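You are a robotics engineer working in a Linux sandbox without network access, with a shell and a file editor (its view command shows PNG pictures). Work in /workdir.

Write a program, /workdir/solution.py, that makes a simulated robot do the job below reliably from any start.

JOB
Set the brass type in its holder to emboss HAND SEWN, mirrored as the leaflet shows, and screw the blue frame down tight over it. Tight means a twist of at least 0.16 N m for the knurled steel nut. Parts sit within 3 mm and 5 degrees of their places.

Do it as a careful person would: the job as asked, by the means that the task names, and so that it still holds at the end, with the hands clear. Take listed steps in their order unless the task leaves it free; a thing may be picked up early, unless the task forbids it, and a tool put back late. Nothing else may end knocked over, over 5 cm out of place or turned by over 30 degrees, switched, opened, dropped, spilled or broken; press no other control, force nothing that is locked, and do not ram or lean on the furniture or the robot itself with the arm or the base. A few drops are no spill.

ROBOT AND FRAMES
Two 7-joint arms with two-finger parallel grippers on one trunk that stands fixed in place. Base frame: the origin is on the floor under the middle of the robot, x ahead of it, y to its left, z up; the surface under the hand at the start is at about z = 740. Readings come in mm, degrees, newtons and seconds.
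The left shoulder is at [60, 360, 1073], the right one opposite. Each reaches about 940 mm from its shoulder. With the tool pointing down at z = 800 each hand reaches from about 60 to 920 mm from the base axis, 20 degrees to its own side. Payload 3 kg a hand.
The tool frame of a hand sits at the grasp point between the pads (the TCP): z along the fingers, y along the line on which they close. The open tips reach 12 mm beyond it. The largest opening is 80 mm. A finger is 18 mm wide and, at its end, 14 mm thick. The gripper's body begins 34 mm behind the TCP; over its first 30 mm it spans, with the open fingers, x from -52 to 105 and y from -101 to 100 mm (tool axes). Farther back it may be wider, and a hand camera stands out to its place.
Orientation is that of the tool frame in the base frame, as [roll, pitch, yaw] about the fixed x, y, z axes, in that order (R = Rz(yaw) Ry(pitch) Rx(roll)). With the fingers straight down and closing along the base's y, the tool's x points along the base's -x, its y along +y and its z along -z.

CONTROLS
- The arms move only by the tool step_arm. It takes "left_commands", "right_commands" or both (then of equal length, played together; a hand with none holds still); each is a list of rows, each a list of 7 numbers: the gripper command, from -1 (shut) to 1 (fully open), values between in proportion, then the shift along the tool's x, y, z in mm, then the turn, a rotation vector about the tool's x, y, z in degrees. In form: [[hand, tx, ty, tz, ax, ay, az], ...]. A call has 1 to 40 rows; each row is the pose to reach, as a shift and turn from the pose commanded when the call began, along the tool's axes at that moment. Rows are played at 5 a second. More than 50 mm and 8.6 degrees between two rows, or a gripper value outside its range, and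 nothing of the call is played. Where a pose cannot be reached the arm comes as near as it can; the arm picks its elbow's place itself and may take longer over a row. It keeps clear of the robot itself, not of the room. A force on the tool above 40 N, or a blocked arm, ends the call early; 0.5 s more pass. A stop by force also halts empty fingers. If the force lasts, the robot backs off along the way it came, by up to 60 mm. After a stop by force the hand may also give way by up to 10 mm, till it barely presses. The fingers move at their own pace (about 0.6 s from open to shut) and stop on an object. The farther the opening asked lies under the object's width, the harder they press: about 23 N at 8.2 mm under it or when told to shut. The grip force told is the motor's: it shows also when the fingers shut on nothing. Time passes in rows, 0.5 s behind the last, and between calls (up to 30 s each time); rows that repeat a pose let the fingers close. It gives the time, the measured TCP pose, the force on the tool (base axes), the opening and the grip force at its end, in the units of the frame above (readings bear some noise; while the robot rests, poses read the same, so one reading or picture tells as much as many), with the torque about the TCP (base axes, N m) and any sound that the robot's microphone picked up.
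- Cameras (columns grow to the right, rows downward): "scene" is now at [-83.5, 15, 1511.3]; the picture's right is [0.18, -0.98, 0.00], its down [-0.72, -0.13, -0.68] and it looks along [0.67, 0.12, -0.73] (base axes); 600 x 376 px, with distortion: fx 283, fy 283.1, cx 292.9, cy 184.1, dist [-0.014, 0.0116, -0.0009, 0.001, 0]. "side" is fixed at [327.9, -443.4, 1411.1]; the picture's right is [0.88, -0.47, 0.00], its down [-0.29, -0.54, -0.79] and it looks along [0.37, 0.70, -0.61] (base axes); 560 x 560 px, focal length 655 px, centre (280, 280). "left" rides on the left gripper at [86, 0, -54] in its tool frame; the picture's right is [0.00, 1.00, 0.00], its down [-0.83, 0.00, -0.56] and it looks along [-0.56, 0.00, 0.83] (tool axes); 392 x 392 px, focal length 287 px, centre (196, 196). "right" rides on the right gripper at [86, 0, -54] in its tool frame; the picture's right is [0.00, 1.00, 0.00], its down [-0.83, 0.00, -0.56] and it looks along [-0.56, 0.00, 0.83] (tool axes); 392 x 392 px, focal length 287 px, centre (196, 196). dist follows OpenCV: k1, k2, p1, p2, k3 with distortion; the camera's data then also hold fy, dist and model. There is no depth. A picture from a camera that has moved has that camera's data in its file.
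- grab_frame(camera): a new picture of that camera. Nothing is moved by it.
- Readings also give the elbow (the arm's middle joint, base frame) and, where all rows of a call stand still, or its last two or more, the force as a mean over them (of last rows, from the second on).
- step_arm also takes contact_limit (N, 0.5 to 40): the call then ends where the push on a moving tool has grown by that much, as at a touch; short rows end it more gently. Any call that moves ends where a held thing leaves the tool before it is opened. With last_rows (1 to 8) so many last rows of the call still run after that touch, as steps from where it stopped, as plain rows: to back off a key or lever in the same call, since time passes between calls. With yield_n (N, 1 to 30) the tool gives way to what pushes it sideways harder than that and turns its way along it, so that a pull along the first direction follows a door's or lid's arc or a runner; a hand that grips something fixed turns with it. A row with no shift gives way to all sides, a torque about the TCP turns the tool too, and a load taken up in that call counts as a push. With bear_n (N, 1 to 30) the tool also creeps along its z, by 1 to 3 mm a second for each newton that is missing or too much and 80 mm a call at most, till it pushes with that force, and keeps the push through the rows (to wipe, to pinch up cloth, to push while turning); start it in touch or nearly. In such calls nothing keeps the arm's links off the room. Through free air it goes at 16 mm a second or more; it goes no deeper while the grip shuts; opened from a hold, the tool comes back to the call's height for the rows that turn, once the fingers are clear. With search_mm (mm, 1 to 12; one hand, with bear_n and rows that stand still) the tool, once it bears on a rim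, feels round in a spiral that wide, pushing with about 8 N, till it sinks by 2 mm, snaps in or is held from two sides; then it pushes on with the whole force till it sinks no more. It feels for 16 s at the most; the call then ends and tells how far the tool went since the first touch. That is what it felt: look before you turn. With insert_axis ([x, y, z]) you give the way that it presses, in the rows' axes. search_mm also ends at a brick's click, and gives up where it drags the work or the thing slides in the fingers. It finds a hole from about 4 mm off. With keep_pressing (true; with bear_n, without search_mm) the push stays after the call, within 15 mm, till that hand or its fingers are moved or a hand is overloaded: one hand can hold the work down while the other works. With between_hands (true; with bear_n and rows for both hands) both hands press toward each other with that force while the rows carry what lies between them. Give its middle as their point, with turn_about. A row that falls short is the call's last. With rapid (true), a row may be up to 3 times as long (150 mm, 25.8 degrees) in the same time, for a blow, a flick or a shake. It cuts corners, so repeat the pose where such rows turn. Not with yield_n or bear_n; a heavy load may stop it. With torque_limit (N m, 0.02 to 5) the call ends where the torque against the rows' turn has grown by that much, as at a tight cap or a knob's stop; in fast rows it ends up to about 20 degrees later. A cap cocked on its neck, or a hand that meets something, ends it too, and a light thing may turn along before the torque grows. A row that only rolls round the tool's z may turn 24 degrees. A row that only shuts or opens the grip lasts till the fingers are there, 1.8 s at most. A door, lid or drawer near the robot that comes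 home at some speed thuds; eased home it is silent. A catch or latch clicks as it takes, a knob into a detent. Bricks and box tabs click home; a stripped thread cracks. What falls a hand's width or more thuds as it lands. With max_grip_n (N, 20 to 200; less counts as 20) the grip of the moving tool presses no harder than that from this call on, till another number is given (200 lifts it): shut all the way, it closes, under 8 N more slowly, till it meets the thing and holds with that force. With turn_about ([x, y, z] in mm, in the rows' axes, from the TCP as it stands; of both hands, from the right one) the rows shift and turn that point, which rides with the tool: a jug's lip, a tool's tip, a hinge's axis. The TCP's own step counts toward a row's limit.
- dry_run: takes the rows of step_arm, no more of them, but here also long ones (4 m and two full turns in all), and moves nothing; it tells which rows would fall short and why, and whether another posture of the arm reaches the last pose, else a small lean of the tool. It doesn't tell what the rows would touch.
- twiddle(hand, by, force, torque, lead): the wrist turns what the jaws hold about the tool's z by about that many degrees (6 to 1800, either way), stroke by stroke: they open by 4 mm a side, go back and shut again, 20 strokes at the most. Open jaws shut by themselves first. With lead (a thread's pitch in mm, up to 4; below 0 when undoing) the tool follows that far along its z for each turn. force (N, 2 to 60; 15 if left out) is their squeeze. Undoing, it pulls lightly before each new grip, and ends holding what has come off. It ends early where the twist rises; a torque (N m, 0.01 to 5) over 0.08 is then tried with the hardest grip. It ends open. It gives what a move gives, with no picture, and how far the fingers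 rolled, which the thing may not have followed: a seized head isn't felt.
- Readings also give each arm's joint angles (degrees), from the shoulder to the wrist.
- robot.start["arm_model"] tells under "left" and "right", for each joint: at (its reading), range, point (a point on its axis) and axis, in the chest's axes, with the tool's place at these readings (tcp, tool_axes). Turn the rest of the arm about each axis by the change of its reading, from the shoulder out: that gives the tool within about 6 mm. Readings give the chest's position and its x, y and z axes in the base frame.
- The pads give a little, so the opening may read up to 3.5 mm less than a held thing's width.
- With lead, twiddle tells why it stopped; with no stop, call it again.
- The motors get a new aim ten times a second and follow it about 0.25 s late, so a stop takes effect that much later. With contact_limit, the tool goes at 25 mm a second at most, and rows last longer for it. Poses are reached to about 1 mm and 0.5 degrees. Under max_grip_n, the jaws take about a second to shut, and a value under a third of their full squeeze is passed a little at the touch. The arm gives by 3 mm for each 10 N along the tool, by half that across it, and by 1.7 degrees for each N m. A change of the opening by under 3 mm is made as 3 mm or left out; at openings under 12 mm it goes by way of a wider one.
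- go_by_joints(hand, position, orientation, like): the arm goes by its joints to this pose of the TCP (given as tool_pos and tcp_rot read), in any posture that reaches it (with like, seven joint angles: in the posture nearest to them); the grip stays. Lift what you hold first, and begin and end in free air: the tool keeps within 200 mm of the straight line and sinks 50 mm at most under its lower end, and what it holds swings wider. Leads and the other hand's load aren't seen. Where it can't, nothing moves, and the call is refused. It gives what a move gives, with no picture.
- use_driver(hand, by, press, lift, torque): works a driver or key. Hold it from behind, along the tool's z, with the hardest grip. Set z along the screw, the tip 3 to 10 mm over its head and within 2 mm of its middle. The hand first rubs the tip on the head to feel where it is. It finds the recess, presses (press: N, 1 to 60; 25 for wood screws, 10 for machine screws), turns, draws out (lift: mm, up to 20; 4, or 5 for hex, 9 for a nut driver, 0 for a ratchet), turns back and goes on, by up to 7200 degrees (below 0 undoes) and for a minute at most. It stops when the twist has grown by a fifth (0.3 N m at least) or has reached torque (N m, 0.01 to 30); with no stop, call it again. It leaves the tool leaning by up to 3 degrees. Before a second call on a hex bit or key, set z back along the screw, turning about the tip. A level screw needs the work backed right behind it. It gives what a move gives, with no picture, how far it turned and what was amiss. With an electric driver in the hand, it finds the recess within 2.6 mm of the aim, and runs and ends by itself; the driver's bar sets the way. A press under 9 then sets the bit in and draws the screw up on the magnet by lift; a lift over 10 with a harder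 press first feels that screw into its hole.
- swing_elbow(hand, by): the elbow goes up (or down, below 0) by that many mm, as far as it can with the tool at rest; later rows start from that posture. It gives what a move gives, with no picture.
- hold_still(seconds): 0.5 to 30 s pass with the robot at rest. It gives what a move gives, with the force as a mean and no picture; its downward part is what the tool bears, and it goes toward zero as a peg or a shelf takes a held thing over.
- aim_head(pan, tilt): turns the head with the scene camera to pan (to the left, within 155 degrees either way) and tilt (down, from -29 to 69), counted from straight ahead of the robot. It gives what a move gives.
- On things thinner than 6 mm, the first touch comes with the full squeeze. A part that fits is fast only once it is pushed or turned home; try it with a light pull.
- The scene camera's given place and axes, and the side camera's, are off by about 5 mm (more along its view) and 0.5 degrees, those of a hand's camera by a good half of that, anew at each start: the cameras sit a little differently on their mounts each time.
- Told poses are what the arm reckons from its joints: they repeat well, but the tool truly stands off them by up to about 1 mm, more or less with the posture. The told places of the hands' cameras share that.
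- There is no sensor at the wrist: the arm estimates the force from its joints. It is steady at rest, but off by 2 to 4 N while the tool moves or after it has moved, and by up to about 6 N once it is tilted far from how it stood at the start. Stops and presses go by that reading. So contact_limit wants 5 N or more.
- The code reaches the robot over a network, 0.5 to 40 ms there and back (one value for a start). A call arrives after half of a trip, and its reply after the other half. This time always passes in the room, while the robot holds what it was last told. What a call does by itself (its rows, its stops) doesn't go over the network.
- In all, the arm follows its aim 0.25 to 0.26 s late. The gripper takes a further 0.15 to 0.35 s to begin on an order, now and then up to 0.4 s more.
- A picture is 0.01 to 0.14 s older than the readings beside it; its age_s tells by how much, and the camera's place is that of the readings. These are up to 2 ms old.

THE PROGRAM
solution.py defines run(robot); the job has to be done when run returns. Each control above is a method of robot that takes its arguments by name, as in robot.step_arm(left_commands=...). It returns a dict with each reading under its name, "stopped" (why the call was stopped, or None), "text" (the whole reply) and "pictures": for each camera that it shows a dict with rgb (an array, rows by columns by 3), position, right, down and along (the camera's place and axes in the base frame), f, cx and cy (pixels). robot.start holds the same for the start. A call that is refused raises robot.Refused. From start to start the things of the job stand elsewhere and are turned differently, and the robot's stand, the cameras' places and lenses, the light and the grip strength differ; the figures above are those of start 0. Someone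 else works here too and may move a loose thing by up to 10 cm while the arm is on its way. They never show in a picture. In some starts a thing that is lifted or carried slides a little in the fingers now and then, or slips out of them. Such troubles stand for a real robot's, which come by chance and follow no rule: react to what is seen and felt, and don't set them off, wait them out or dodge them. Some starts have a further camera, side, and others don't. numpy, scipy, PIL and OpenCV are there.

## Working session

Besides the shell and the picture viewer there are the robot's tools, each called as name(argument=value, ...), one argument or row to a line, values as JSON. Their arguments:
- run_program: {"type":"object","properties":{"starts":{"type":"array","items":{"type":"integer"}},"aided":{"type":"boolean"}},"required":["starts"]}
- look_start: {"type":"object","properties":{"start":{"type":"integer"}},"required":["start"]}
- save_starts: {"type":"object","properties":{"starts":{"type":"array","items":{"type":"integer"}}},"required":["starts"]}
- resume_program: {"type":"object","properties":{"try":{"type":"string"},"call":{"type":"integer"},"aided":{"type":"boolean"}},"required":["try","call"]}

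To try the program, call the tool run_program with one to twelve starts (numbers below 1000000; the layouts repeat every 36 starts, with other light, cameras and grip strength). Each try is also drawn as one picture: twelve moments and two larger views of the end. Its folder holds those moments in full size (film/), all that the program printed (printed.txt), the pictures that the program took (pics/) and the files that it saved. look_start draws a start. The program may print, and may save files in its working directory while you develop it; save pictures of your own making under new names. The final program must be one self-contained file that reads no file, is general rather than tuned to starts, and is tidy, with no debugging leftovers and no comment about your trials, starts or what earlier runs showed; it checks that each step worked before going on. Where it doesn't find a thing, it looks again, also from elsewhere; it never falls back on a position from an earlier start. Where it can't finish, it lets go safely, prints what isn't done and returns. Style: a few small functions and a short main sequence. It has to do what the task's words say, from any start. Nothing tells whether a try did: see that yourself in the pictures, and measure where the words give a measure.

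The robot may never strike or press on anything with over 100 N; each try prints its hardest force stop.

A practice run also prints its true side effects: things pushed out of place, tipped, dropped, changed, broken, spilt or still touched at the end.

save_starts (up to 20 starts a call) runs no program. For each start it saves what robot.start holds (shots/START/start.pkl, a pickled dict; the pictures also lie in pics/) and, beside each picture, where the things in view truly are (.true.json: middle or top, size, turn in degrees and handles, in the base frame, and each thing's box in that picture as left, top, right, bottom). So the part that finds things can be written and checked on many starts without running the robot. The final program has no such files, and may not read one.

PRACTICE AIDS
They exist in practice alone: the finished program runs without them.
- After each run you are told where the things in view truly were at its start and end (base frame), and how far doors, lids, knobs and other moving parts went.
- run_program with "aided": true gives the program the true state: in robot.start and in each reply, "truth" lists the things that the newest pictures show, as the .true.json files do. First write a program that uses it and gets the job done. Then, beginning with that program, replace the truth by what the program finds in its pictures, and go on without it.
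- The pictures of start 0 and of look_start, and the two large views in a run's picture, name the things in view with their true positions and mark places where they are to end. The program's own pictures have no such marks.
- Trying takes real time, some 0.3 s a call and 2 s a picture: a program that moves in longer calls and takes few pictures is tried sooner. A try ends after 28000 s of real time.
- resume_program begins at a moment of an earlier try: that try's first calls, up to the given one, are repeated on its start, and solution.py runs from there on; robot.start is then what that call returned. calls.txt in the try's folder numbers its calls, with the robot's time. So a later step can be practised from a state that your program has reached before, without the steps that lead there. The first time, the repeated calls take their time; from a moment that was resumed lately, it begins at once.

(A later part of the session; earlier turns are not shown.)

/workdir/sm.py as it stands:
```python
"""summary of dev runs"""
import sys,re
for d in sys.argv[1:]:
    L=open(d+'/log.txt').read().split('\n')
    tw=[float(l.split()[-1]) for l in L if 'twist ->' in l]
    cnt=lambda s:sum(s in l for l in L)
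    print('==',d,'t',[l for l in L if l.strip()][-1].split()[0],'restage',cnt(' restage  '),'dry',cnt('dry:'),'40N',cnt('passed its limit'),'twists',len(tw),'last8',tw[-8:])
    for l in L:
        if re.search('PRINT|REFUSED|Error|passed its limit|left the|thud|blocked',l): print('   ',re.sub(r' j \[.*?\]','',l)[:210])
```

run_program(
  starts=[252,253,254,255,256,257,258,259,260,261,262,263],
  aided=true,
)

```text
start 252: the program ran to its end; ended at 921 s after 535 calls; force stops 0; side effects: none; picture: runs/032_start252/film.png
truly, at the start (base frame, mm): type holder middle [766.0, 247.0, 758.0], turned -92.0 degrees; diamond type block middle [763.0, 452.0, 764.0], turned -122.0 degrees; letter n type block middle [832.0, 453.0, 756.0], turned -133.0 degrees; letter w type block middle [539.0, 482.0, 756.0], turned -140.0 degrees; letter e type block middle [497.0, 27.0, 756.0], turned 153.0 degrees; letter s type block middle [736.0, 690.0, 756.0], turned 121.0 degrees; blank space block middle [726.0, 576.0, 761.0], turned 12.0 degrees; letter d type block middle [696.0, -131.0, 756.0], turned 131.0 degrees; letter n type block middle [516.0, 305.0, 756.0], turned -90.0 degrees; letter a type block middle [621.0, -79.0, 756.0], turned 137.0 degrees; letter h type block middle [561.0, 563.0, 756.0], turned 79.0 degrees; diamond type block middle [556.0, 261.0, 756.0], turned -153.0 degrees; blue clamp frame middle [619.0, 236.0, 756.0], turned -88.0 degrees; knurled steel nut middle [785.0, -79.0, 751.0], turned -150.0 degrees; knurled steel nut middle [486.0, 171.0, 745.0], turned -50.0 degrees; letter m type block middle [715.0, 5.0, 764.0], turned -91.0 degrees
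truly, at the end (base frame, mm): type holder middle [762.0, 243.0, 758.0], turned -92.0 degrees; diamond type block middle [711.0, 160.0, 768.0], turned -92.0 degrees; letter n type block middle [714.0, 213.0, 768.0], turned 88.0 degrees; letter w type block middle [717.0, 294.0, 768.0], turned -92.0 degrees; letter e type block middle [716.0, 274.0, 768.0], turned -92.0 degrees; letter s type block middle [715.0, 258.0, 768.0], turned -92.0 degrees; blank space block middle [715.0, 244.0, 765.0], turned -92.0 degrees; letter d type block middle [714.0, 230.0, 768.0], turned -92.0 degrees; letter n type block middle [718.0, 315.0, 768.0], turned -92.0 degrees; letter a type block middle [713.0, 195.0, 768.0], turned -92.0 degrees; letter h type block middle [712.0, 177.0, 768.0], turned 87.0 degrees; diamond type block middle [718.0, 330.0, 768.0], turned 88.0 degrees; blue clamp frame middle [714.0, 246.0, 765.0], turned -92.0 degrees; knurled steel nut middle [710.0, 117.0, 773.0], turned -144.0 degrees; knurled steel nut middle [720.0, 373.0, 773.0], turned 57.0 degrees; bare handle rod middle [665.0, -470.0, 860.0], turned -90.0 degrees
t 920.6 calls 535 pics 96 cpu 94

start 253: the program ran to its end; ended at 1543 s after 921 calls; force stops 0; side effects: none; picture: runs/032_start253/film.png
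truly, at the start (base frame, mm): type holder middle [703.0, 200.0, 758.0], turned -90.0 degrees; diamond type block middle [450.0, 182.0, 756.0], turned 54.0 degrees; letter n type block middle [810.0, 305.0, 756.0], turned 49.0 degrees; letter w type block middle [710.0, 402.0, 764.0], turned -13.0 degrees; letter e type block middle [822.0, 191.0, 756.0], turned 57.0 degrees; letter s type block middle [439.0, 311.0, 756.0], turned -31.0 degrees; blank space block middle [678.0, 524.0, 761.0], turned 164.0 degrees; letter d type block middle [571.0, -94.0, 756.0], turned 94.0 degrees; letter n type block middle [578.0, 409.0, 764.0], turned 63.0 degrees; letter a type block middle [755.0, -77.0, 764.0], turned 163.0 degrees; letter h type block middle [488.0, 112.0, 756.0], turned -161.0 degrees; diamond type block middle [393.0, 34.0, 756.0], turned 53.0 degrees; blue clamp frame middle [585.0, 219.0, 756.0], turned -90.0 degrees; knurled steel nut middle [627.0, -151.0, 753.0], turned 74.0 degrees; knurled steel nut middle [479.0, 52.0, 745.0], turned 57.0 degrees; letter m type block middle [644.0, -88.0, 764.0], turned -88.0 degrees
truly, at the end (base frame, mm): type holder middle [701.0, 199.0, 758.0], turned -90.0 degrees; diamond type block middle [653.0, 285.0, 768.0], turned 90.0 degrees; letter n type block middle [653.0, 169.0, 768.0], turned -90.0 degrees; letter w type block middle [653.0, 249.0, 768.0], turned -90.0 degrees; letter e type block middle [653.0, 229.0, 768.0], turned -90.0 degrees; letter s type block middle [653.0, 213.0, 768.0], turned -90.0 degrees; blank space block middle [450.0, -91.0, 753.0], turned -60.0 degrees; letter d type block middle [653.0, 186.0, 768.0], turned -90.0 degrees; letter n type block middle [653.0, 270.0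, 768.0], turned 90.0 degrees; letter a type block middle [653.0, 151.0, 768.0], turned -90.0 degrees; letter h type block middle [653.0, 133.0, 768.0], turned -90.0 degrees; diamond type block middle [653.0, 115.0, 768.0], turned 90.0 degrees; blue clamp frame middle [654.0, 199.0, 765.0], turned -90.0 degrees; knurled steel nut middle [653.0, 71.0, 773.0], turned 156.0 degrees; knurled steel nut middle [653.0, 328.0, 773.0], turned -143.0 degrees; bare handle rod middle [615.0, -520.0, 860.0], turned -90.0 degrees
Setting right: the D does not sit in its place
Setting right: the fingers met something on their way to the unread
Setting right: the unread slipped out of the fingers
Setting right: the nut is no longer where it was
t 1542.7 calls 921 pics 181 cpu 182

start 254: the program ran to its end; ended at 946 s after 554 calls; force stops 0; side effects: none; picture: runs/032_start254/film.png
truly, at the start (base frame, mm): type holder middle [726.0, 248.0, 758.0], turned -85.0 degrees; diamond type block middle [792.0, 573.0, 756.0], turned 177.0 degrees; letter n type block middle [861.0, 495.0, 756.0], turned 143.0 degrees; letter w type block middle [689.0, 574.0, 764.0], turned 33.0 degrees; letter e type block middle [598.0, -129.0, 756.0], turned -81.0 degrees; letter s type block middle [522.0, 341.0, 756.0], turned 41.0 degrees; blank space block middle [449.0, 627.0, 753.0], turned -106.0 degrees; letter d type block middle [789.0, 30.0, 756.0], turned 161.0 degrees; letter n type block middle [501.0, 234.0, 756.0], turned -23.0 degrees; letter a type block middle [520.0, 84.0, 756.0], turned 171.0 degrees; letter h type block middle [786.0, 446.0, 756.0], turned -160.0 degrees; diamond type block middle [477.0, 119.0, 756.0], turned 13.0 degrees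; blue clamp frame middle [580.0, 258.0, 756.0], turned -89.0 degrees; knurled steel nut middle [416.0, 30.0, 745.0], turned 160.0 degrees; knurled steel nut middle [807.0, -161.0, 745.0], turned -117.0 degrees; letter m type block middle [595.0, -5.0, 764.0], turned -90.0 degrees
truly, at the end (base frame, mm): type holder middle [726.0, 248.0, 758.0], turned -85.0 degrees; diamond type block middle [686.0, 160.0, 768.0], turned 95.0 degrees; letter n type block middle [681.0, 211.0, 768.0], turned -85.0 degrees; letter w type block middle [675.0, 293.0, 768.0], turned -85.0 degrees; letter e type block middle [677.0, 273.0, 768.0], turned -85.0 degrees; letter s type block middle [678.0, 257.0, 768.0], turned -85.0 degrees; blank space block middle [679.0, 243.0, 765.0], turned 95.0 degrees; letter d type block middle [680.0, 228.0, 768.0], turned -85.0 degrees; letter n type block middle [673.0, 314.0, 768.0], turned -85.0 degrees; letter a type block middle [683.0, 194.0, 768.0], turned -85.0 degrees; letter h type block middle [685.0, 176.0, 768.0], turned 95.0 degrees; diamond type block middle [672.0, 329.0, 768.0], turned -85.0 degrees; blue clamp frame middle [679.0, 243.0, 765.0], turned -85.0 degrees; knurled steel nut middle [668.0, 372.0, 773.0], turned -73.0 degrees; knurled steel nut middle [690.0, 116.0, 773.0], turned -62.0 degrees; bare handle rod middle [615.0, -470.0, 860.0], turned -90.0 degrees
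t 945.8 calls 554 pics 99 cpu 97

start 255: the program ran to its end; ended at 961 s after 580 calls; force stops 0; side effects: none; picture: runs/032_start255/film.png
truly, at the start (base frame, mm): type holder middle [746.0, 159.0, 758.0], turned -85.0 degrees; diamond type block middle [556.0, 290.0, 756.0], turned -100.0 degrees; letter n type block middle [840.0, 344.0, 756.0], turned 35.0 degrees; letter w type block middle [901.0, 366.0, 756.0], turned -60.0 degrees; letter e type block middle [765.0, -144.0, 756.0], turned 172.0 degrees; letter s type block middle [695.0, 572.0, 756.0], turned 8.0 degrees; blank space block middle [536.0, 253.0, 753.0], turned -81.0 degrees; letter d type block middle [550.0, 195.0, 756.0], turned -99.0 degrees; letter n type block middle [499.0, 399.0, 756.0], turned -27.0 degrees; letter a type block middle [650.0, -175.0, 764.0], turned 97.0 degrees; letter h type block middle [485.0, 240.0, 756.0], turned 39.0 degrees; diamond type block middle [723.0, -156.0, 756.0], turned -67.0 degrees; blue clamp frame middle [615.0, 150.0, 756.0], turned -90.0 degrees; knurled steel nut middle [494.0, 185.0, 745.0], turned 103.0 degrees; knurled steel nut middle [556.0, -157.0, 753.0], turned 66.0 degrees; letter t type block middle [597.0, -116.0, 764.0], turned -108.0 degrees
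truly, at the end (base frame, mm): type holder middle [745.0, 160.0, 758.0], turned -85.0 degrees; diamond type block middle [689.0, 240.0, 768.0], turned -85.0 degrees; letter n type block middle [691.0, 225.0, 768.0], turned -85.0 degrees; letter w type block middle [693.0, 205.0, 768.0], turned -85.0 degrees; letter e type block middle [694.0, 184.0, 768.0], turned -85.0 degrees; letter s type block middle [696.0, 169.0, 768.0], turned -85.0 degrees; blank space block middle [697.0, 155.0, 765.0], turned -85.0 degrees; letter d type block middle [698.0, 140.0, 768.0], turned -85.0 degrees; letter n type block middle [700.0, 123.0, 768.0], turned -85.0 degrees; letter a type block middle [702.0, 106.0, 768.0], turned -85.0 degrees; letter h type block middle [703.0, 88.0, 768.0], turned 95.0 degrees; diamond type block middle [705.0, 71.0, 768.0], turned 95.0 degrees; blue clamp frame middle [696.0, 155.0, 765.0], turned -85.0 degrees; knurled steel nut middle [686.0, 283.0, 773.0], turned -175.0 degrees; knurled steel nut middle [709.0, 28.0, 773.0], turned 169.0 degrees; bare handle rod middle [665.0, -570.0, 860.0], turned -90.0 degrees
t 961.1 calls 580 pics 106 cpu 110

start 256: the program ran to its end; ended at 1242 s after 759 calls; force stops 0; side effects: none; picture: runs/032_start256/film.png
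truly, at the start (base frame, mm): type holder middle [763.0, 152.0, 758.0], turned -84.0 degrees; diamond type block middle [552.0, 283.0, 756.0], turned 101.0 degrees; letter n type block middle [561.0, 534.0, 756.0], turned -179.0 degrees; letter w type block middle [478.0, 360.0, 756.0], turned 118.0 degrees; letter e type block middle [510.0, -40.0, 756.0], turned -24.0 degrees; letter s type block middle [643.0, 511.0, 748.0], turned -164.0 degrees; blank space block middle [685.0, 361.0, 761.0], turned -20.0 degrees; letter d type block middle [823.0, -28.0, 749.0], turned -178.0 degrees; letter n type block middle [546.0, 397.0, 756.0], turned -78.0 degrees; letter a type block middle [513.0, 175.0, 756.0], turned 64.0 degrees; letter h type block middle [792.0, 429.0, 764.0], turned 167.0 degrees; diamond type block middle [504.0, 126.0, 756.0], turned 34.0 degrees; blue clamp frame middle [618.0, 145.0, 756.0], turned -86.0 degrees; knurled steel nut middle [501.0, -147.0, 745.0], turned -29.0 degrees; knurled steel nut middle [520.0, -220.0, 745.0], turned -95.0 degrees; letter m type block middle [645.0, -105.0, 764.0], turned -90.0 degrees
truly, at the end (base frame, mm): type holder middle [763.0, 152.0, 758.0], turned -84.0 degrees; diamond type block middle [725.0, 62.0, 768.0], turned 96.0 degrees; letter n type block middle [719.0, 115.0, 768.0], turned 96.0 degrees; letter w type block middle [711.0, 196.0, 768.0], turned -84.0 degrees; letter e type block middle [713.0, 176.0, 768.0], turned -84.0 degrees; letter s type block middle [715.0, 160.0, 768.0], turned -84.0 degrees; blank space block middle [716.0, 146.0, 765.0], turned -84.0 degrees; letter d type block middle [718.0, 132.0, 768.0], turned -84.0 degrees; letter n type block middle [709.0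, 217.0, 768.0], turned -84.0 degrees; letter a type block middle [721.0, 97.0, 768.0], turned -84.0 degrees; letter h type block middle [723.0, 79.0, 768.0], turned 96.0 degrees; diamond type block middle [707.0, 232.0, 768.0], turned 96.0 degrees; blue clamp frame middle [618.0, 149.0, 756.0], turned -86.0 degrees; knurled steel nut middle [501.0, -147.0, 745.0], turned -29.0 degrees; knurled steel nut middle [520.0, -220.0, 745.0], turned -95.0 degrees; bare handle rod middle [665.0, -570.0, 860.0], turned -90.0 degrees
Setting right: the diamond slipped out of the fingers
Setting right: the N is no longer where it was
Setting right: the W slipped out of the fingers
Setting right: the D slipped out of the fingers
Setting right: the D slipped out of the fingers
Setting right: the D slipped out of the fingers
Setting right: the frame does not go down into its place
Setting right: the frame cannot be grasped where it seems to lie
Setting right: the frame cannot be grasped where it seems to lie
Setting right: the frame cannot be grasped where it seems to lie
Setting right: the frame cannot be grasped where it seems to lie
Setting right: the frame cannot be grasped where it seems to lie
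Setting right: the frame cannot be grasped where it seems to lie
Setting right: the frame cannot be grasped where it seems to lie
Setting right: the frame cannot be grasped where it seems to lie
Setting right: the frame cannot be grasped where it seems to lie
Setting right: the frame cannot be grasped where it seems to lie
Setting right: the frame cannot be grasped where it seems to lie
Setting right: the frame cannot be grasped where it seems to lie
Setting right: the frame cannot be grasped where it seems to lie
Setting right: the frame cannot be grasped where it seems to lie
Setting right: the frame cannot be grasped where it seems to lie
Setting right: the frame cannot be grasped where it seems to lie
Setting right: the frame cannot be grasped where it seems to lie
Setting right: the frame cannot be grasped where it seems to lie
Setting right: the frame cannot be grasped where it seems to lie
Setting right: the frame cannot be grasped where it seems to lie
Setting right: the frame cannot be grasped where it seems to lie
Setting right: the frame cannot be grasped where it seems to lie
Setting right: the frame cannot be grasped where it seems to lie
Setting right: the frame cannot be grasped where it seems to lie
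Stopped, as it went wrong time and again. Not in place: frame, nut, nut
t 1242.0 calls 759 pics 182 cpu 197

start 257: the program ran to its end; ended at 1128 s after 682 calls; force stops 0; side effects: none; picture: runs/032_start257/film.png
truly, at the start (base frame, mm): type holder middle [653.0, 100.0, 758.0], turned -90.0 degrees; diamond type block middle [653.0, 505.0, 756.0], turned -105.0 degrees; letter n type block middle [757.0, 276.0, 756.0], turned -132.0 degrees; letter w type block middle [422.0, 314.0, 756.0], turned -169.0 degrees; letter e type block middle [350.0, -141.0, 756.0], turned -100.0 degrees; letter s type block middle [673.0, 391.0, 764.0], turned -177.0 degrees; blank space block middle [805.0, 335.0, 753.0], turned -113.0 degrees; letter d type block middle [646.0, -225.0, 764.0], turned 93.0 degrees; letter n type block middle [484.0, 405.0, 748.0], turned 144.0 degrees; letter a type block middle [742.0, -164.0, 756.0], turned -165.0 degrees; letter h type block middle [444.0, -32.0, 756.0], turned 111.0 degrees; diamond type block middle [481.0, -116.0, 747.0], turned -44.0 degrees; blue clamp frame middle [515.0, 100.0, 756.0], turned -90.0 degrees; knurled steel nut middle [646.0, -155.0, 753.0], turned -161.0 degrees; knurled steel nut middle [758.0, -22.0, 745.0], turned -33.0 degrees; letter b type block middle [539.0, 354.0, 764.0], turned -89.0 degrees
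truly, at the end (base frame, mm): type holder middle [652.0, 100.0, 758.0], turned -90.0 degrees; diamond type block middle [605.0, 186.0, 768.0], turned -90.0 degrees; letter n type block middle [605.0, 170.0, 768.0], turned -90.0 degrees; letter w type block middle [604.0, 150.0, 768.0], turned -90.0 degrees; letter e type block middle [604.0, 129.0, 768.0], turned -90.0 degrees; letter s type block middle [604.0, 113.0, 768.0], turned -90.0 degrees; blank space block middle [604.0, 99.0, 765.0], turned -90.0 degrees; letter d type block middle [604.0, 85.0, 768.0], turned -90.0 degrees; letter n type block middle [604.0, 68.0, 768.0], turned -90.0 degrees; letter a type block middle [604.0, 50.0, 768.0], turned -90.0 degrees; letter h type block middle [604.0, 32.0, 768.0], turned 90.0 degrees; diamond type block middle [604.0, 16.0, 768.0], turned 90.0 degrees; blue clamp frame middle [605.0, 101.0, 765.0], turned -90.0 degrees; knurled steel nut middle [605.0, 229.0, 773.0], turned -52.0 degrees; knurled steel nut middle [604.0, -28.0, 773.0], turned -76.0 degrees; bare handle rod middle [565.0, -620.0, 860.0], turned -90.0 degrees
Setting right: the frame does not go down into its place
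t 1127.8 calls 682 pics 125 cpu 125

start 258: the program ran to its end; ended at 1007 s after 598 calls; force stops 0; side effects: none; picture: runs/032_start258/film.png
truly, at the start (base frame, mm): type holder middle [667.0, 260.0, 758.0], turned -93.0 degrees; diamond type block middle [454.0, 642.0, 756.0], turned -63.0 degrees; letter n type block middle [586.0, 577.0, 764.0], turned 35.0 degrees; letter w type block middle [817.0, 453.0, 756.0], turned -111.0 degrees; letter e type block middle [471.0, 59.0, 756.0], turned 20.0 degrees; letter s type block middle [381.0, 435.0, 756.0], turned -61.0 degrees; blank space block middle [406.0, 387.0, 753.0], turned 35.0 degrees; letter d type block middle [676.0, 108.0, 752.0], turned -26.0 degrees; letter n type block middle [738.0, 480.0, 756.0], turned -86.0 degrees; letter a type block middle [454.0, -127.0, 756.0], turned -19.0 degrees; letter h type block middle [403.0, 258.0, 756.0], turned 161.0 degrees; diamond type block middle [453.0, -59.0, 756.0], turned 156.0 degrees; blue clamp frame middle [517.0, 255.0, 756.0], turned -85.0 degrees; knurled steel nut middle [733.0, -52.0, 745.0], turned -40.0 degrees; knurled steel nut middle [742.0, 50.0, 745.0], turned -107.0 degrees; letter t type block middle [605.0, -5.0, 764.0], turned -90.0 degrees
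truly, at the end (base frame, mm): type holder middle [664.0, 260.0, 758.0], turned -93.0 degrees; diamond type block middle [613.0, 178.0, 768.0], turned -93.0 degrees; letter n type block middle [615.0, 230.0, 768.0], turned -93.0 degrees; letter w type block middle [619.0, 312.0, 768.0], turned -93.0 degrees; letter e type block middle [618.0, 292.0, 768.0], turned -93.0 degrees; letter s type block middle [618.0, 276.0, 768.0], turned -93.0 degrees; blank space block middle [617.0, 262.0, 765.0], turned -93.0 degrees; letter d type block middle [616.0, 247.0, 768.0], turned -93.0 degrees; letter n type block middle [620.0, 333.0, 768.0], turned -93.0 degrees; letter a type block middle [614.0, 213.0, 768.0], turned -93.0 degrees; letter h type block middle [613.0, 195.0, 768.0], turned 87.0 degrees; diamond type block middle [621.0, 348.0, 768.0], turned 87.0 degrees; blue clamp frame middle [617.0, 263.0, 765.0], turned -93.0 degrees; knurled steel nut middle [611.0, 134.0, 773.0], turned 78.0 degrees; knurled steel nut middle [623.0, 391.0, 773.0], turned -61.0 degrees; bare handle rod middle [565.0, -470.0, 860.0], turned -90.0 degrees
Setting right: the S slipped out of the fingers
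t 1007.2 calls 598 pics 113 cpu 113

start 259: the program ran to its end; ended at 1013 s after 618 calls; force stops 0; side effects: none; picture: runs/032_start259/film.png
truly, at the start (base frame, mm): type holder middle [726.0, 151.0, 758.0], turned -96.0 degrees; diamond type block middle [728.0, 345.0, 764.0], turned -143.0 degrees; letter n type block middle [706.0, 552.0, 756.0], turned -51.0 degrees; letter w type block middle [453.0, 165.0, 756.0], turned 101.0 degrees; letter e type block middle [503.0, -227.0, 756.0], turned -21.0 degrees; letter s type block middle [479.0, 451.0, 756.0], turned -54.0 degrees; blank space block middle [389.0, 277.0, 753.0], turned 33.0 degrees; letter d type block middle [655.0, -36.0, 764.0], turned -73.0 degrees; letter n type block middle [437.0, 223.0, 756.0], turned -121.0 degrees; letter a type block middle [451.0, 85.0, 756.0], turned 101.0 degrees; letter h type block middle [728.0, 446.0, 764.0], turned -48.0 degrees; diamond type block middle [475.0, -31.0, 756.0], turned 165.0 degrees; blue clamp frame middle [576.0, 157.0, 756.0], turned -91.0 degrees; knurled steel nut middle [788.0, -58.0, 745.0], turned -146.0 degrees; knurled steel nut middle [456.0, -110.0, 745.0], turned 99.0 degrees; letter m type block middle [595.0, -105.0, 764.0], turned -90.0 degrees
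truly, at the end (base frame, mm): type holder middle [723.0, 149.0, 758.0], turned -96.0 degrees; diamond type block middle [685.0, 239.0, 768.0], turned 84.0 degrees; letter n type block middle [673.0, 122.0, 768.0], turned -96.0 degrees; letter w type block middle [681.0, 203.0, 768.0], turned -96.0 degrees; letter e type block middle [679.0, 183.0, 768.0], turned -96.0 degrees; letter s type block middle [677.0, 168.0, 768.0], turned -96.0 degrees; blank space block middle [676.0, 154.0, 765.0], turned 84.0 degrees; letter d type block middle [674.0, 139.0, 768.0], turned -96.0 degrees; letter n type block middle [683.0, 224.0, 768.0], turned -96.0 degrees; letter a type block middle [671.0, 104.0, 768.0], turned -96.0 degrees; letter h type block middle [669.0, 86.0, 768.0], turned -96.0 degrees; diamond type block middle [667.0, 71.0, 768.0], turned 84.0 degrees; blue clamp frame middle [676.0, 155.0, 765.0], turned -96.0 degrees; knurled steel nut middle [663.0, 27.0, 773.0], turned -74.0 degrees; knurled steel nut middle [689.0, 282.0, 773.0], turned -135.0 degrees; bare handle rod middle [615.0, -570.0, 860.0], turned -90.0 degrees
Setting right: the nut is no longer where it was
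t 1013.1 calls 618 pics 109 cpu 105

start 260: the program ran to its end; ended at 930 s after 567 calls; force stops 0; side effects: none; picture: runs/032_start260/film.png
truly, at the start (base frame, mm): type holder middle [690.0, 240.0, 758.0], turned -88.0 degrees; diamond type block middle [741.0, 470.0, 764.0], turned -33.0 degrees; letter n type block middle [467.0, 565.0, 756.0], turned 18.0 degrees; letter w type block middle [805.0, 412.0, 756.0], turned -173.0 degrees; letter e type block middle [794.0, -75.0, 756.0], turned 48.0 degrees; letter s type block middle [740.0, 556.0, 764.0], turned -135.0 degrees; blank space block middle [807.0, 119.0, 753.0], turned -135.0 degrees; letter d type block middle [576.0, -64.0, 764.0], turned -62.0 degrees; letter n type block middle [505.0, 466.0, 756.0], turned 153.0 degrees; letter a type block middle [437.0, 243.0, 756.0], turned -116.0 degrees; letter h type block middle [537.0, 536.0, 756.0], turned 70.0 degrees; diamond type block middle [770.0, 11.0, 756.0], turned 58.0 degrees; blue clamp frame middle [568.0, 238.0, 756.0], turned -90.0 degrees; knurled steel nut middle [520.0, 56.0, 745.0], turned 164.0 degrees; knurled steel nut middle [418.0, 186.0, 745.0], turned -11.0 degrees; letter b type block middle [595.0, 505.0, 764.0], turned -90.0 degrees
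truly, at the end (base frame, mm): type holder middle [688.0, 240.0, 758.0], turned -88.0 degrees; diamond type block middle [638.0, 323.0, 768.0], turned -88.0 degrees; letter n type block middle [642.0, 205.0, 768.0], turned -88.0 degrees; letter w type block middle [639.0, 287.0, 768.0], turned -88.0 degrees; letter e type block middle [640.0, 267.0, 768.0], turned -88.0 degrees; letter s type block middle [640.0, 251.0, 768.0], turned -88.0 degrees; blank space block middle [641.0, 237.0, 765.0], turned -88.0 degrees; letter d type block middle [642.0, 222.0, 768.0], turned -88.0 degrees; letter n type block middle [638.0, 308.0, 768.0], turned 92.0 degrees; letter a type block middle [643.0, 187.0, 768.0], turned -88.0 degrees; letter h type block middle [644.0, 169.0, 768.0], turned 92.0 degrees; diamond type block middle [645.0, 153.0, 768.0], turned 92.0 degrees; blue clamp frame middle [642.0, 237.0, 765.0], turned -88.0 degrees; knurled steel nut middle [636.0, 366.0, 773.0], turned -72.0 degrees; knurled steel nut middle [646.0, 109.0, 773.0], turned 158.0 degrees; bare handle rod middle [615.0, -470.0, 860.0], turned -90.0 degrees
Setting right: the holder is no longer where it was
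t 929.5 calls 567 pics 102 cpu 97

start 261: the program ran to its end; ended at 893 s after 538 calls; force stops 0; side effects: none; picture: runs/032_start261/film.png
truly, at the start (base frame, mm): type holder middle [715.0, 261.0, 758.0], turned -89.0 degrees; diamond type block middle [410.0, 458.0, 756.0], turned 153.0 degrees; letter n type block middle [593.0, 546.0, 759.0], turned 113.0 degrees; letter w type block middle [427.0, 328.0, 756.0], turned -134.0 degrees; letter e type block middle [518.0, 6.0, 756.0], turned -162.0 degrees; letter s type block middle [475.0, 596.0, 756.0], turned -123.0 degrees; blank space block middle [480.0, 337.0, 753.0], turned 73.0 degrees; letter d type block middle [656.0, -130.0, 756.0], turned -51.0 degrees; letter n type block middle [500.0, 71.0, 756.0], turned -122.0 degrees; letter a type block middle [554.0, -103.0, 756.0], turned 122.0 degrees; letter h type block middle [604.0, 125.0, 756.0], turned 85.0 degrees; diamond type block middle [748.0, -32.0, 764.0], turned 51.0 degrees; blue clamp frame middle [575.0, 303.0, 756.0], turned -92.0 degrees; knurled steel nut middle [784.0, 63.0, 745.0], turned 16.0 degrees; knurled steel nut middle [760.0, -114.0, 745.0], turned 71.0 degrees; letter m type block middle [597.0, 0.0, 764.0], turned -87.0 degrees
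truly, at the end (base frame, mm): type holder middle [712.0, 256.0, 758.0], turned -90.0 degrees; diamond type block middle [664.0, 171.0, 768.0], turned 91.0 degrees; letter n type block middle [664.0, 224.0, 768.0], turned 90.0 degrees; letter w type block middle [664.0, 305.0, 768.0], turned -90.0 degrees; letter e type block middle [664.0, 285.0, 768.0], turned -90.0 degrees; letter s type block middle [664.0, 269.0, 768.0], turned -90.0 degrees; blank space block middle [664.0, 255.0, 765.0], turned 90.0 degrees; letter d type block middle [664.0, 241.0, 768.0], turned -90.0 degrees; letter n type block middle [663.0, 326.0, 768.0], turned -90.0 degrees; letter a type block middle [664.0, 206.0, 768.0], turned -90.0 degrees; letter h type block middle [664.0, 188.0, 768.0], turned 90.0 degrees; diamond type block middle [663.0, 341.0, 768.0], turned 90.0 degrees; blue clamp frame middle [664.0, 255.0, 765.0], turned -89.0 degrees; knurled steel nut middle [663.0, 384.0, 773.0], turned 65.0 degrees; knurled steel nut middle [665.0, 128.0, 773.0], turned -5.0 degrees; bare handle rod middle [615.0, -470.0, 860.0], turned -90.0 degrees
t 892.5 calls 538 pics 97 cpu 93

start 262: the program ran to its end; ended at 957 s after 566 calls; force stops 0; side effects: none; picture: runs/032_start262/film.png
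truly, at the start (base frame, mm): type holder middle [649.0, 195.0, 758.0], turned -91.0 degrees; diamond type block middle [397.0, 166.0, 756.0], turned -179.0 degrees; letter n type block middle [752.0, 120.0, 756.0], turned 15.0 degrees; letter w type block middle [614.0, 396.0, 764.0], turned 102.0 degrees; letter e type block middle [557.0, -187.0, 756.0], turned -117.0 degrees; letter s type block middle [423.0, 521.0, 756.0], turned 43.0 degrees; blank space block middle [635.0, 493.0, 761.0], turned 70.0 degrees; letter d type block middle [513.0, -124.0, 764.0], turned -1.0 degrees; letter n type block middle [399.0, 448.0, 756.0], turned -165.0 degrees; letter a type block middle [622.0, -99.0, 764.0], turned -91.0 degrees; letter h type block middle [365.0, 313.0, 756.0], turned -165.0 degrees; diamond type block middle [739.0, -102.0, 756.0], turned -147.0 degrees; blue clamp frame middle [503.0, 242.0, 756.0], turned -87.0 degrees; knurled steel nut middle [680.0, -88.0, 753.0], turned -172.0 degrees; knurled steel nut middle [727.0, -15.0, 745.0], turned -138.0 degrees; letter t type block middle [601.0, -52.0, 764.0], turned -90.0 degrees
truly, at the end (base frame, mm): type holder middle [645.0, 188.0, 758.0], turned -91.0 degrees; diamond type block middle [599.0, 275.0, 768.0], turned 89.0 degrees; letter n type block middle [599.0, 259.0, 768.0], turned -91.0 degrees; letter w type block middle [598.0, 239.0, 768.0], turned -91.0 degrees; letter e type block middle [598.0, 218.0, 768.0], turned -91.0 degrees; letter s type block middle [598.0, 203.0, 768.0], turned -91.0 degrees; blank space block middle [598.0, 189.0, 765.0], turned 89.0 degrees; letter d type block middle [597.0, 174.0, 768.0], turned -91.0 degrees; letter n type block middle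 [597.0, 157.0, 768.0], turned 89.0 degrees; letter a type block middle [597.0, 139.0, 768.0], turned -91.0 degrees; letter h type block middle [596.0, 120.0, 768.0], turned 89.0 degrees; diamond type block middle [596.0, 104.0, 768.0], turned -91.0 degrees; blue clamp frame middle [597.0, 190.0, 765.0], turned -91.0 degrees; knurled steel nut middle [595.0, 61.0, 773.0], turned -96.0 degrees; knurled steel nut middle [600.0, 318.0, 773.0], turned -70.0 degrees; bare handle rod middle [565.0, -520.0, 860.0], turned -90.0 degrees
t 956.7 calls 566 pics 113 cpu 106

start 263: the program ran to its end; ended at 1127 s after 715 calls; force stops 0; side effects: none; picture: runs/032_start263/film.png
truly, at the start (base frame, mm): type holder middle [777.0, 241.0, 758.0], turned -93.0 degrees; diamond type block middle [586.0, 649.0, 756.0], turned 93.0 degrees; letter n type block middle [563.0, 238.0, 756.0], turned 174.0 degrees; letter w type block middle [553.0, 607.0, 756.0], turned -162.0 degrees; letter e type block middle [759.0, -63.0, 764.0], turned -126.0 degrees; letter s type block middle [578.0, 429.0, 756.0], turned 141.0 degrees; blank space block middle [773.0, 578.0, 761.0], turned 118.0 degrees; letter d type block middle [469.0, 152.0, 756.0], turned 169.0 degrees; letter n type block middle [887.0, 532.0, 756.0], turned -79.0 degrees; letter a type block middle [826.0, -40.0, 756.0], turned -177.0 degrees; letter h type block middle [920.0, 419.0, 756.0], turned 177.0 degrees; diamond type block middle [554.0, 139.0, 756.0], turned -11.0 degrees; blue clamp frame middle [617.0, 247.0, 756.0], turned -89.0 degrees; knurled steel nut middle [596.0, -126.0, 745.0], turned -27.0 degrees; knurled steel nut middle [703.0, -86.0, 753.0], turned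 -40.0 degrees; letter m type block middle [639.0, -11.0, 764.0], turned -89.0 degrees
truly, at the end (base frame, mm): type holder middle [777.0, 241.0, 758.0], turned -93.0 degrees; diamond type block middle [586.0, 649.0, 756.0], turned 93.0 degrees; letter n type block middle [733.0, 313.0, 768.0], turned 87.0 degrees; letter w type block middle [732.0, 292.0, 768.0], turned -93.0 degrees; letter e type block middle [732.0, 272.0, 768.0], turned -93.0 degrees; letter s type block middle [731.0, 256.0, 768.0], turned -93.0 degrees; blank space block middle [730.0, 242.0, 765.0], turned 87.0 degrees; letter d type block middle [729.0, 228.0, 768.0], turned -93.0 degrees; letter n type block middle [942.0, 553.0, 748.0], turned 0.0 degrees; letter a type block middle [826.0, -40.0, 756.0], turned -177.0 degrees; letter h type block middle [920.0, 419.0, 756.0], turned 177.0 degrees; diamond type block middle [734.0, 328.0, 768.0], turned -93.0 degrees; blue clamp frame middle [617.0, 247.0, 756.0], turned -89.0 degrees; knurled steel nut middle [596.0, -126.0, 745.0], turned -27.0 degrees; knurled steel nut middle [703.0, -86.0, 753.0], turned -40.0 degrees; bare handle rod middle [665.0, -470.0, 860.0], turned -90.0 degrees
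Setting right: the N slipped out of the fingers
Setting right: the unread cannot be grasped where it seems to lie
Setting right: the unread cannot be grasped where it seems to lie
Setting right: the unread cannot be grasped where it seems to lie
Setting right: the unread cannot be grasped where it seems to lie
Setting right: the unread cannot be grasped where it seems to lie
Setting right: the unread cannot be grasped where it seems to lie
Setting right: the unread cannot be grasped where it seems to lie
Setting right: the unread cannot be grasped where it seems to lie
Setting right: the unread cannot be grasped where it seems to lie
Setting right: the unread cannot be grasped where it seems to lie
Setting right: the unread cannot be grasped where it seems to lie
Setting right: the unread cannot be grasped where it seems to lie
Setting right: the unread cannot be grasped where it seems to lie
Setting right: the unread cannot be grasped where it seems to lie
Setting right: the unread cannot be grasped where it seems to lie
Setting right: the unread cannot be grasped where it seems to lie
Setting right: the unread cannot be grasped where it seems to lie
Setting right: the unread cannot be grasped where it seems to lie
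Setting right: the unread cannot be grasped where it seems to lie
Setting right: the unread cannot be grasped where it seems to lie
Setting right: the unread cannot be grasped where it seems to lie
Setting right: the unread cannot be grasped where it seems to lie
Setting right: the unread cannot be grasped where it seems to lie
Setting right: the unread cannot be grasped where it seems to lie
Setting right: the unread cannot be grasped where it seems to lie
Setting right: the unread cannot be grasped where it seems to lie
Setting right: the unread cannot be grasped where it seems to lie
Setting right: the unread cannot be grasped where it seems to lie
Setting right: the unread cannot be grasped where it seems to lie
Setting right: the unread cannot be grasped where it seems to lie
Stopped, as it went wrong time and again. Not in place: N, A, H, diamond, frame, nut, nut
t 1127.1 calls 715 pics 221 cpu 204
```

```bash
cd /workdir && python3 sm.py runs/032_start253 runs/032_start256 runs/032_start257 runs/032_start260 | grep -v "cannot be grasped" | cut -c1-200; cat lg.sh; cat near.py | head -20; cat il.py
```

```text
== runs/032_start253 t 1542.7 restage 15 dry 0 40N 0 twists 49 last8 [0.19, 0.12, 0.01, 0.01, 0.16, 0.17, 0.07, 0.05]
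     464.7 #286  PRINT Setting right: the D does not sit in its place
     880.5 #523  PRINT Setting right: the fingers met something on their way to the unread
     924.1 #547     . l 21  [415.5  96.6 835.8] F [-0.3 -0.9  1.8] Tz -0.14 w 0.0 20.4 stopped in row 21 (left hand): the held thing left the tool; the commanded pose is now the measured one 
     924.1 #547  PRINT Setting right: the unread slipped out of the fingers
    1137.5 #674  PRINT Setting right: the nut is no longer where it was
== runs/032_start256 t 1242.0 restage 9 dry 0 40N 0 twists 0 last8 []
     223.1 #134    . l 10  [613.2 262.2 836.6] F [ 0.6  1.2 -0.2] Tz 0.03 w 0.0 33.4 stopped in row 4 (left hand): the held thing left the tool; the commanded pose is now the measured one 
     223.1 #134  PRINT Setting right: the diamond slipped out of the fingers
     263.0 #163  PRINT Setting right: the N is no longer where it was
     346.0 #214    . l 14  [455.   57.4 836.8] F [1.1 0.6 0.7] Tz 0.02 w 0.0 33.2 stopped in row 3 (left hand): the held thing left the tool; the commanded pose is now the measured one 
     346.0 #214  PRINT Setting right: the W slipped out of the fingers
     638.9 #376     . r 21  [409.8 116.8 835.8] F [-2.9  1.   1.2] Tz 0.13 w 0.0 33.0 stopped in row 6 (right hand): the held thing left the tool; the commanded pose is now the measured one 
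     638.9 #376  PRINT Setting right: the D slipped out of the fingers
     687.4 #404     . l 21  [410.4 103.7 836.6] F [ 0.6 -0.2 -1.1] Tz -0.2 w 0.0 33.1 stopped in row 6 (left hand): the held thing left the tool; the commanded pose is now the measured one 
     687.4 #404  PRINT Setting right: the D slipped out of the fingers
     729.6 #430     . r 8  [417.9  10.1 826.2] F [-2.2  0.7  2.4] Tz -0.1 w 0.0 30.2 stopped in row 4 (right hand): the held thing left the tool; the commanded pose is now the measured one 
     729.6 #430  PRINT Setting right: the D slipped out of the fingers
     944.8 #571  PRINT Setting right: the frame does not go down into its place
    1232.7 #755  PRINT Stopped, as it went wrong time and again. Not in place: frame, nut, nut
== runs/032_start257 t 1127.8 restage 6 dry 0 40N 0 twists 40 last8 [0.22, -0.04, 0.14, 0.2, 0.22, 0.14, 0.01, 0.13]
     715.3 #439  PRINT Setting right: the frame does not go down into its place
== runs/032_start260 t 929.5 restage 2 dry 0 40N 0 twists 40 last8 [0.27, 0.18, 0.01, 0.13, 0.16, 0.28, -0.01, 0.08]
     743.1 #452  PRINT Setting right: the holder is no longer where it was
#!/bin/bash
# lg.sh run t0 t1 [width]
grep -v "^ *[0-9.]* #[0-9]*  *\(pic\|fit\)" $1/log.txt | sed -e 's/ j \[[^]]*\]//' -e 's/stopped in row/STOP/' -e 's/(left hand): the force on the tool//' -e "s/{'contact_limit': \([0-9]*\)}/cl\1/" -e 's/  */ /g' | awk -v a=$2 -v b=$3 '$1>=a && $1<=b' | cut -c1-${4:-120}
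"""crops of a point from the closest / listed pictures: near.py out.png RUN x,y,z t0 N [size K]"""
from dv import *
ims=[]
for spec in sys.argv[2:]:
    r,c,t0,N,size=spec.split(':'); c=np.array(c.split(','),float); d=rundir(r); P=pickle.load(open(d+'/pics.pkl','rb')); ks=[]
    for k,p in enumerate(P):
        R=np.array([p['right'],p['down'],p['along']]); l=R@(c-p['position'])
        if p['t']>=float(t0) and l[2]>0 and (abs(l[:2]/l[2])<0.62).all(): ks.append(k)
    ks=ks[:int(N)]; print(r,ks,[(t['name'][:9],t['centre'],t['yaw'],t['tilt']) for t in P[ks[-1]]['truth'] if np.linalg.norm(t['centre']-c)<6])
    for k,v in zip(ks,views_of(d,ks,P)):
        s=int(float(size)*v.focus/apply(inv(v.camera),c)[2]); im=cv2.resize(cv2.getRectSubPix(v.rgb,(s,s),tuple(v.project(c))),(220,220),interpolation=cv2.INTER_CUBIC)
        cv2.putText(im,str(k),(2,14),0,.5,(255,0,0)); ims.append(im)
sheet(ims,sys.argv[1],6)
"""list inspections after drops: il.py RUN [t0]"""
import sys,re
L=open(sys.argv[1]+'/log.txt').read().split('\n'); t0=float(sys.argv[2]); n=0; pics=[]
for l in L:
    if not l.strip() or not re.match(r' *[\d.]+ #',l) or float(l.split()[0])<t0: continue
    s=re.sub(r' +',' ',l)
    m=re.search(r'pic (\d+)',l)
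    if m: pics=(pics+[m.group(1)])[-2:]
    if re.search('PRINT|INJECT|find_block|find_nut| take |look_over ->',s):
        if re.search(r'find_(block|nut) \[',s): s=s.split('(')[0]+'pics '+','.join(pics)
        if 'look_over' in s: s+=' pics '+','.join(pics)
        print(re.sub(r' #\d+','',s)[:125]); n+=1
        if n>=int(sys.argv[3]): break
```

```bash
cd /workdir && grep -n "set_block\|seated\|check_row\|recover\|restage" runs/032_start253/log.txt | cut -c1-150 | sed -n 20,90p
```

```text
1248: 400.0 #249   seated -> True
1249: 400.0 #249  set_block  6
1250: 400.0 #249   restage  D<[570.  -93.2  -0.2] y94.7 t0.0>
1272: 431.2 #267   restage -> True
1327: 461.2 #282   seated  D<[445.1 -81.8  -0.1] y-60.2 t0.0> <[15.6  0.  12. ] y-0.0 t0.0>
1334: 464.7 #286   seated -> False
1336: 464.7 #286  recover  the D does not sit in its place
1339: 467.2 #288   check_row 
1341: 468.9 #289    seated  blank<[653.5 199.4  12. ] y89.9 t0.0> <[ 0.8  0.  12. ] y180.0 t0.0>
1346: 470.0 #291    seated -> True
1347: 470.0 #291   check_row -> ()
1354: 474.8 #296  set_block  6
1373: 495.1 #311   restage  D<[655.6 184.6   7.8] y-89.9 t0.0>
1392: 520.2 #326   restage -> True
1393: 520.2 #326   restage  unread<[444.8 -74.2  -0.2] y89.6 t0.0>
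1416: 559.9 #345   restage -> True
1417: 559.9 #345   restage  unread<[397.8 115.6  -0.1] y60.4 t0.0>
1439: 593.9 #363   restage -> True
1440: 593.9 #363   restage  unread<[445.7 -82.1  -0.2] y89.8 t0.0>
1463: 633.3 #382   restage -> True
1464: 633.3 #382   restage  unread<[397.4 116.   -0.1] y60.0 t0.0>
1486: 667.3 #400   restage -> True
1487: 667.3 #400   restage  unread<[445.2 -81.   -0.2] y-89.7 t0.0>
1506: 688.9 #415   restage -> True
1507: 688.9 #415   restage  unread<[399.8 117.2  -0.2] y90.1 t0.0>
1530: 725.1 #434   restage -> True
1531: 725.1 #434   restage  D<[441.7 -77.2  -0.2] y117.4 t0.0>
1552: 759.2 #451   restage -> True
1606: 788.9 #465   seated  D<[401.3 119.6  -0.1] y-120.3 t0.0> <[15.6  0.  12. ] y-0.0 t0.0>
1611: 790.8 #467   seated -> True
1612: 790.8 #467  set_block  7
1613: 790.8 #467   restage  N<[809.5 304.8  -0.1] y49.2 t0.0>
1633: 815.1 #483   restage -> True
1672: 871.4 #518   restage  unread<[472.  -43.3  15.1] y61.2 t99.1>
1679: 880.5 #523  recover  the fingers met something on their way to the unread
1682: 883.2 #525   check_row 
1684: 887.4 #526    seated  D<[654.2 186.7  12. ] y-90.5 t0.0> <[15.6  0.  12. ] y-0.0 t0.0>
1689: 889.3 #528    seated -> True
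1690: 889.3 #528   check_row -> ()
1699: 901.8 #535  set_block  7
1707: 906.9 #540   restage  unread<[471.6 -43.9  15.2] y-120.6 t99.5>
1717: 924.1 #547  recover  the unread slipped out of the fingers
1720: 926.9 #549   check_row 
1723: 933.2 #551    seated  D<[654.4 186.6  12. ] y-89.0 t0.1> <[15.6  0.  12. ] y-0.0 t0.0>
1728: 935.3 #553    seated -> True
1729: 935.3 #553   check_row -> ()
1738: 948.7 #560  set_block  7
1746: 953.8 #565   restage  unread<[438.   59.9   8.9] y-2.3 t90.0>
1766: 982.9 #581   restage -> True
1818:1005.9 #593   seated  N<[385.1 123.   -0.1] y-150.3 t0.0> <[32.6  0.  12. ] y-0.0 t0.0>
1823:1007.6 #595   seated -> True
1824:1007.6 #595  set_block  8
1825:1007.6 #595   restage  A<[753.9 -75.8   7.8] y162.5 t0.0>
1848:1043.3 #614   restage -> True
1902:1074.5 #628   seated  A<[400.3 118.1  -0.1] y-119.9 t0.0> <[50.4  0.  12. ] y0.0 t0.0>
1907:1076.5 #630   seated -> True
1908:1076.5 #630  set_block  9
1960:1096.1 #642   seated  H<[487.4 112.3  -0.1] y-161.7 t0.0> <[68.5  0.  12. ] y0.0 t0.0>
1965:1097.8 #644   seated -> True
1966:1097.8 #644  set_block  10
2017:1114.4 #655   seated  diamond<[392.7  34.8  -0.1] y53.1 t0.0> <[84.1 -0.  12. ] y180.0 t0.0>
2022:1116.5 #657   seated -> True
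2075:1133.2 #669   seated  frame<[584.3 219.9  14. ] y-90.3 t0.0> <[ 0.  0. 23.] y0.0 t0.0>
2080:1134.7 #671   seated -> True
2087:1137.5 #674  recover  the nut is no longer where it was
2090:1140.4 #676   check_row 
2091:1140.4 #676   check_row -> ()
2324:1325.5 #785   seated  nut<[483.3  50.4   0.3] y-54.2 t0.0> <[-128.5    0.    28. ] y0.0 t0.0> 6
2329:1327.5 #787   seated -> True
2598:1535.9 #917   seated  nut<[ 626.  -149.9    8.3] y-171.0 t0.0> <[128.5   0.   28. ] y0.0 t0.0> 6
2603:1537.6 #919   seated -> True
```

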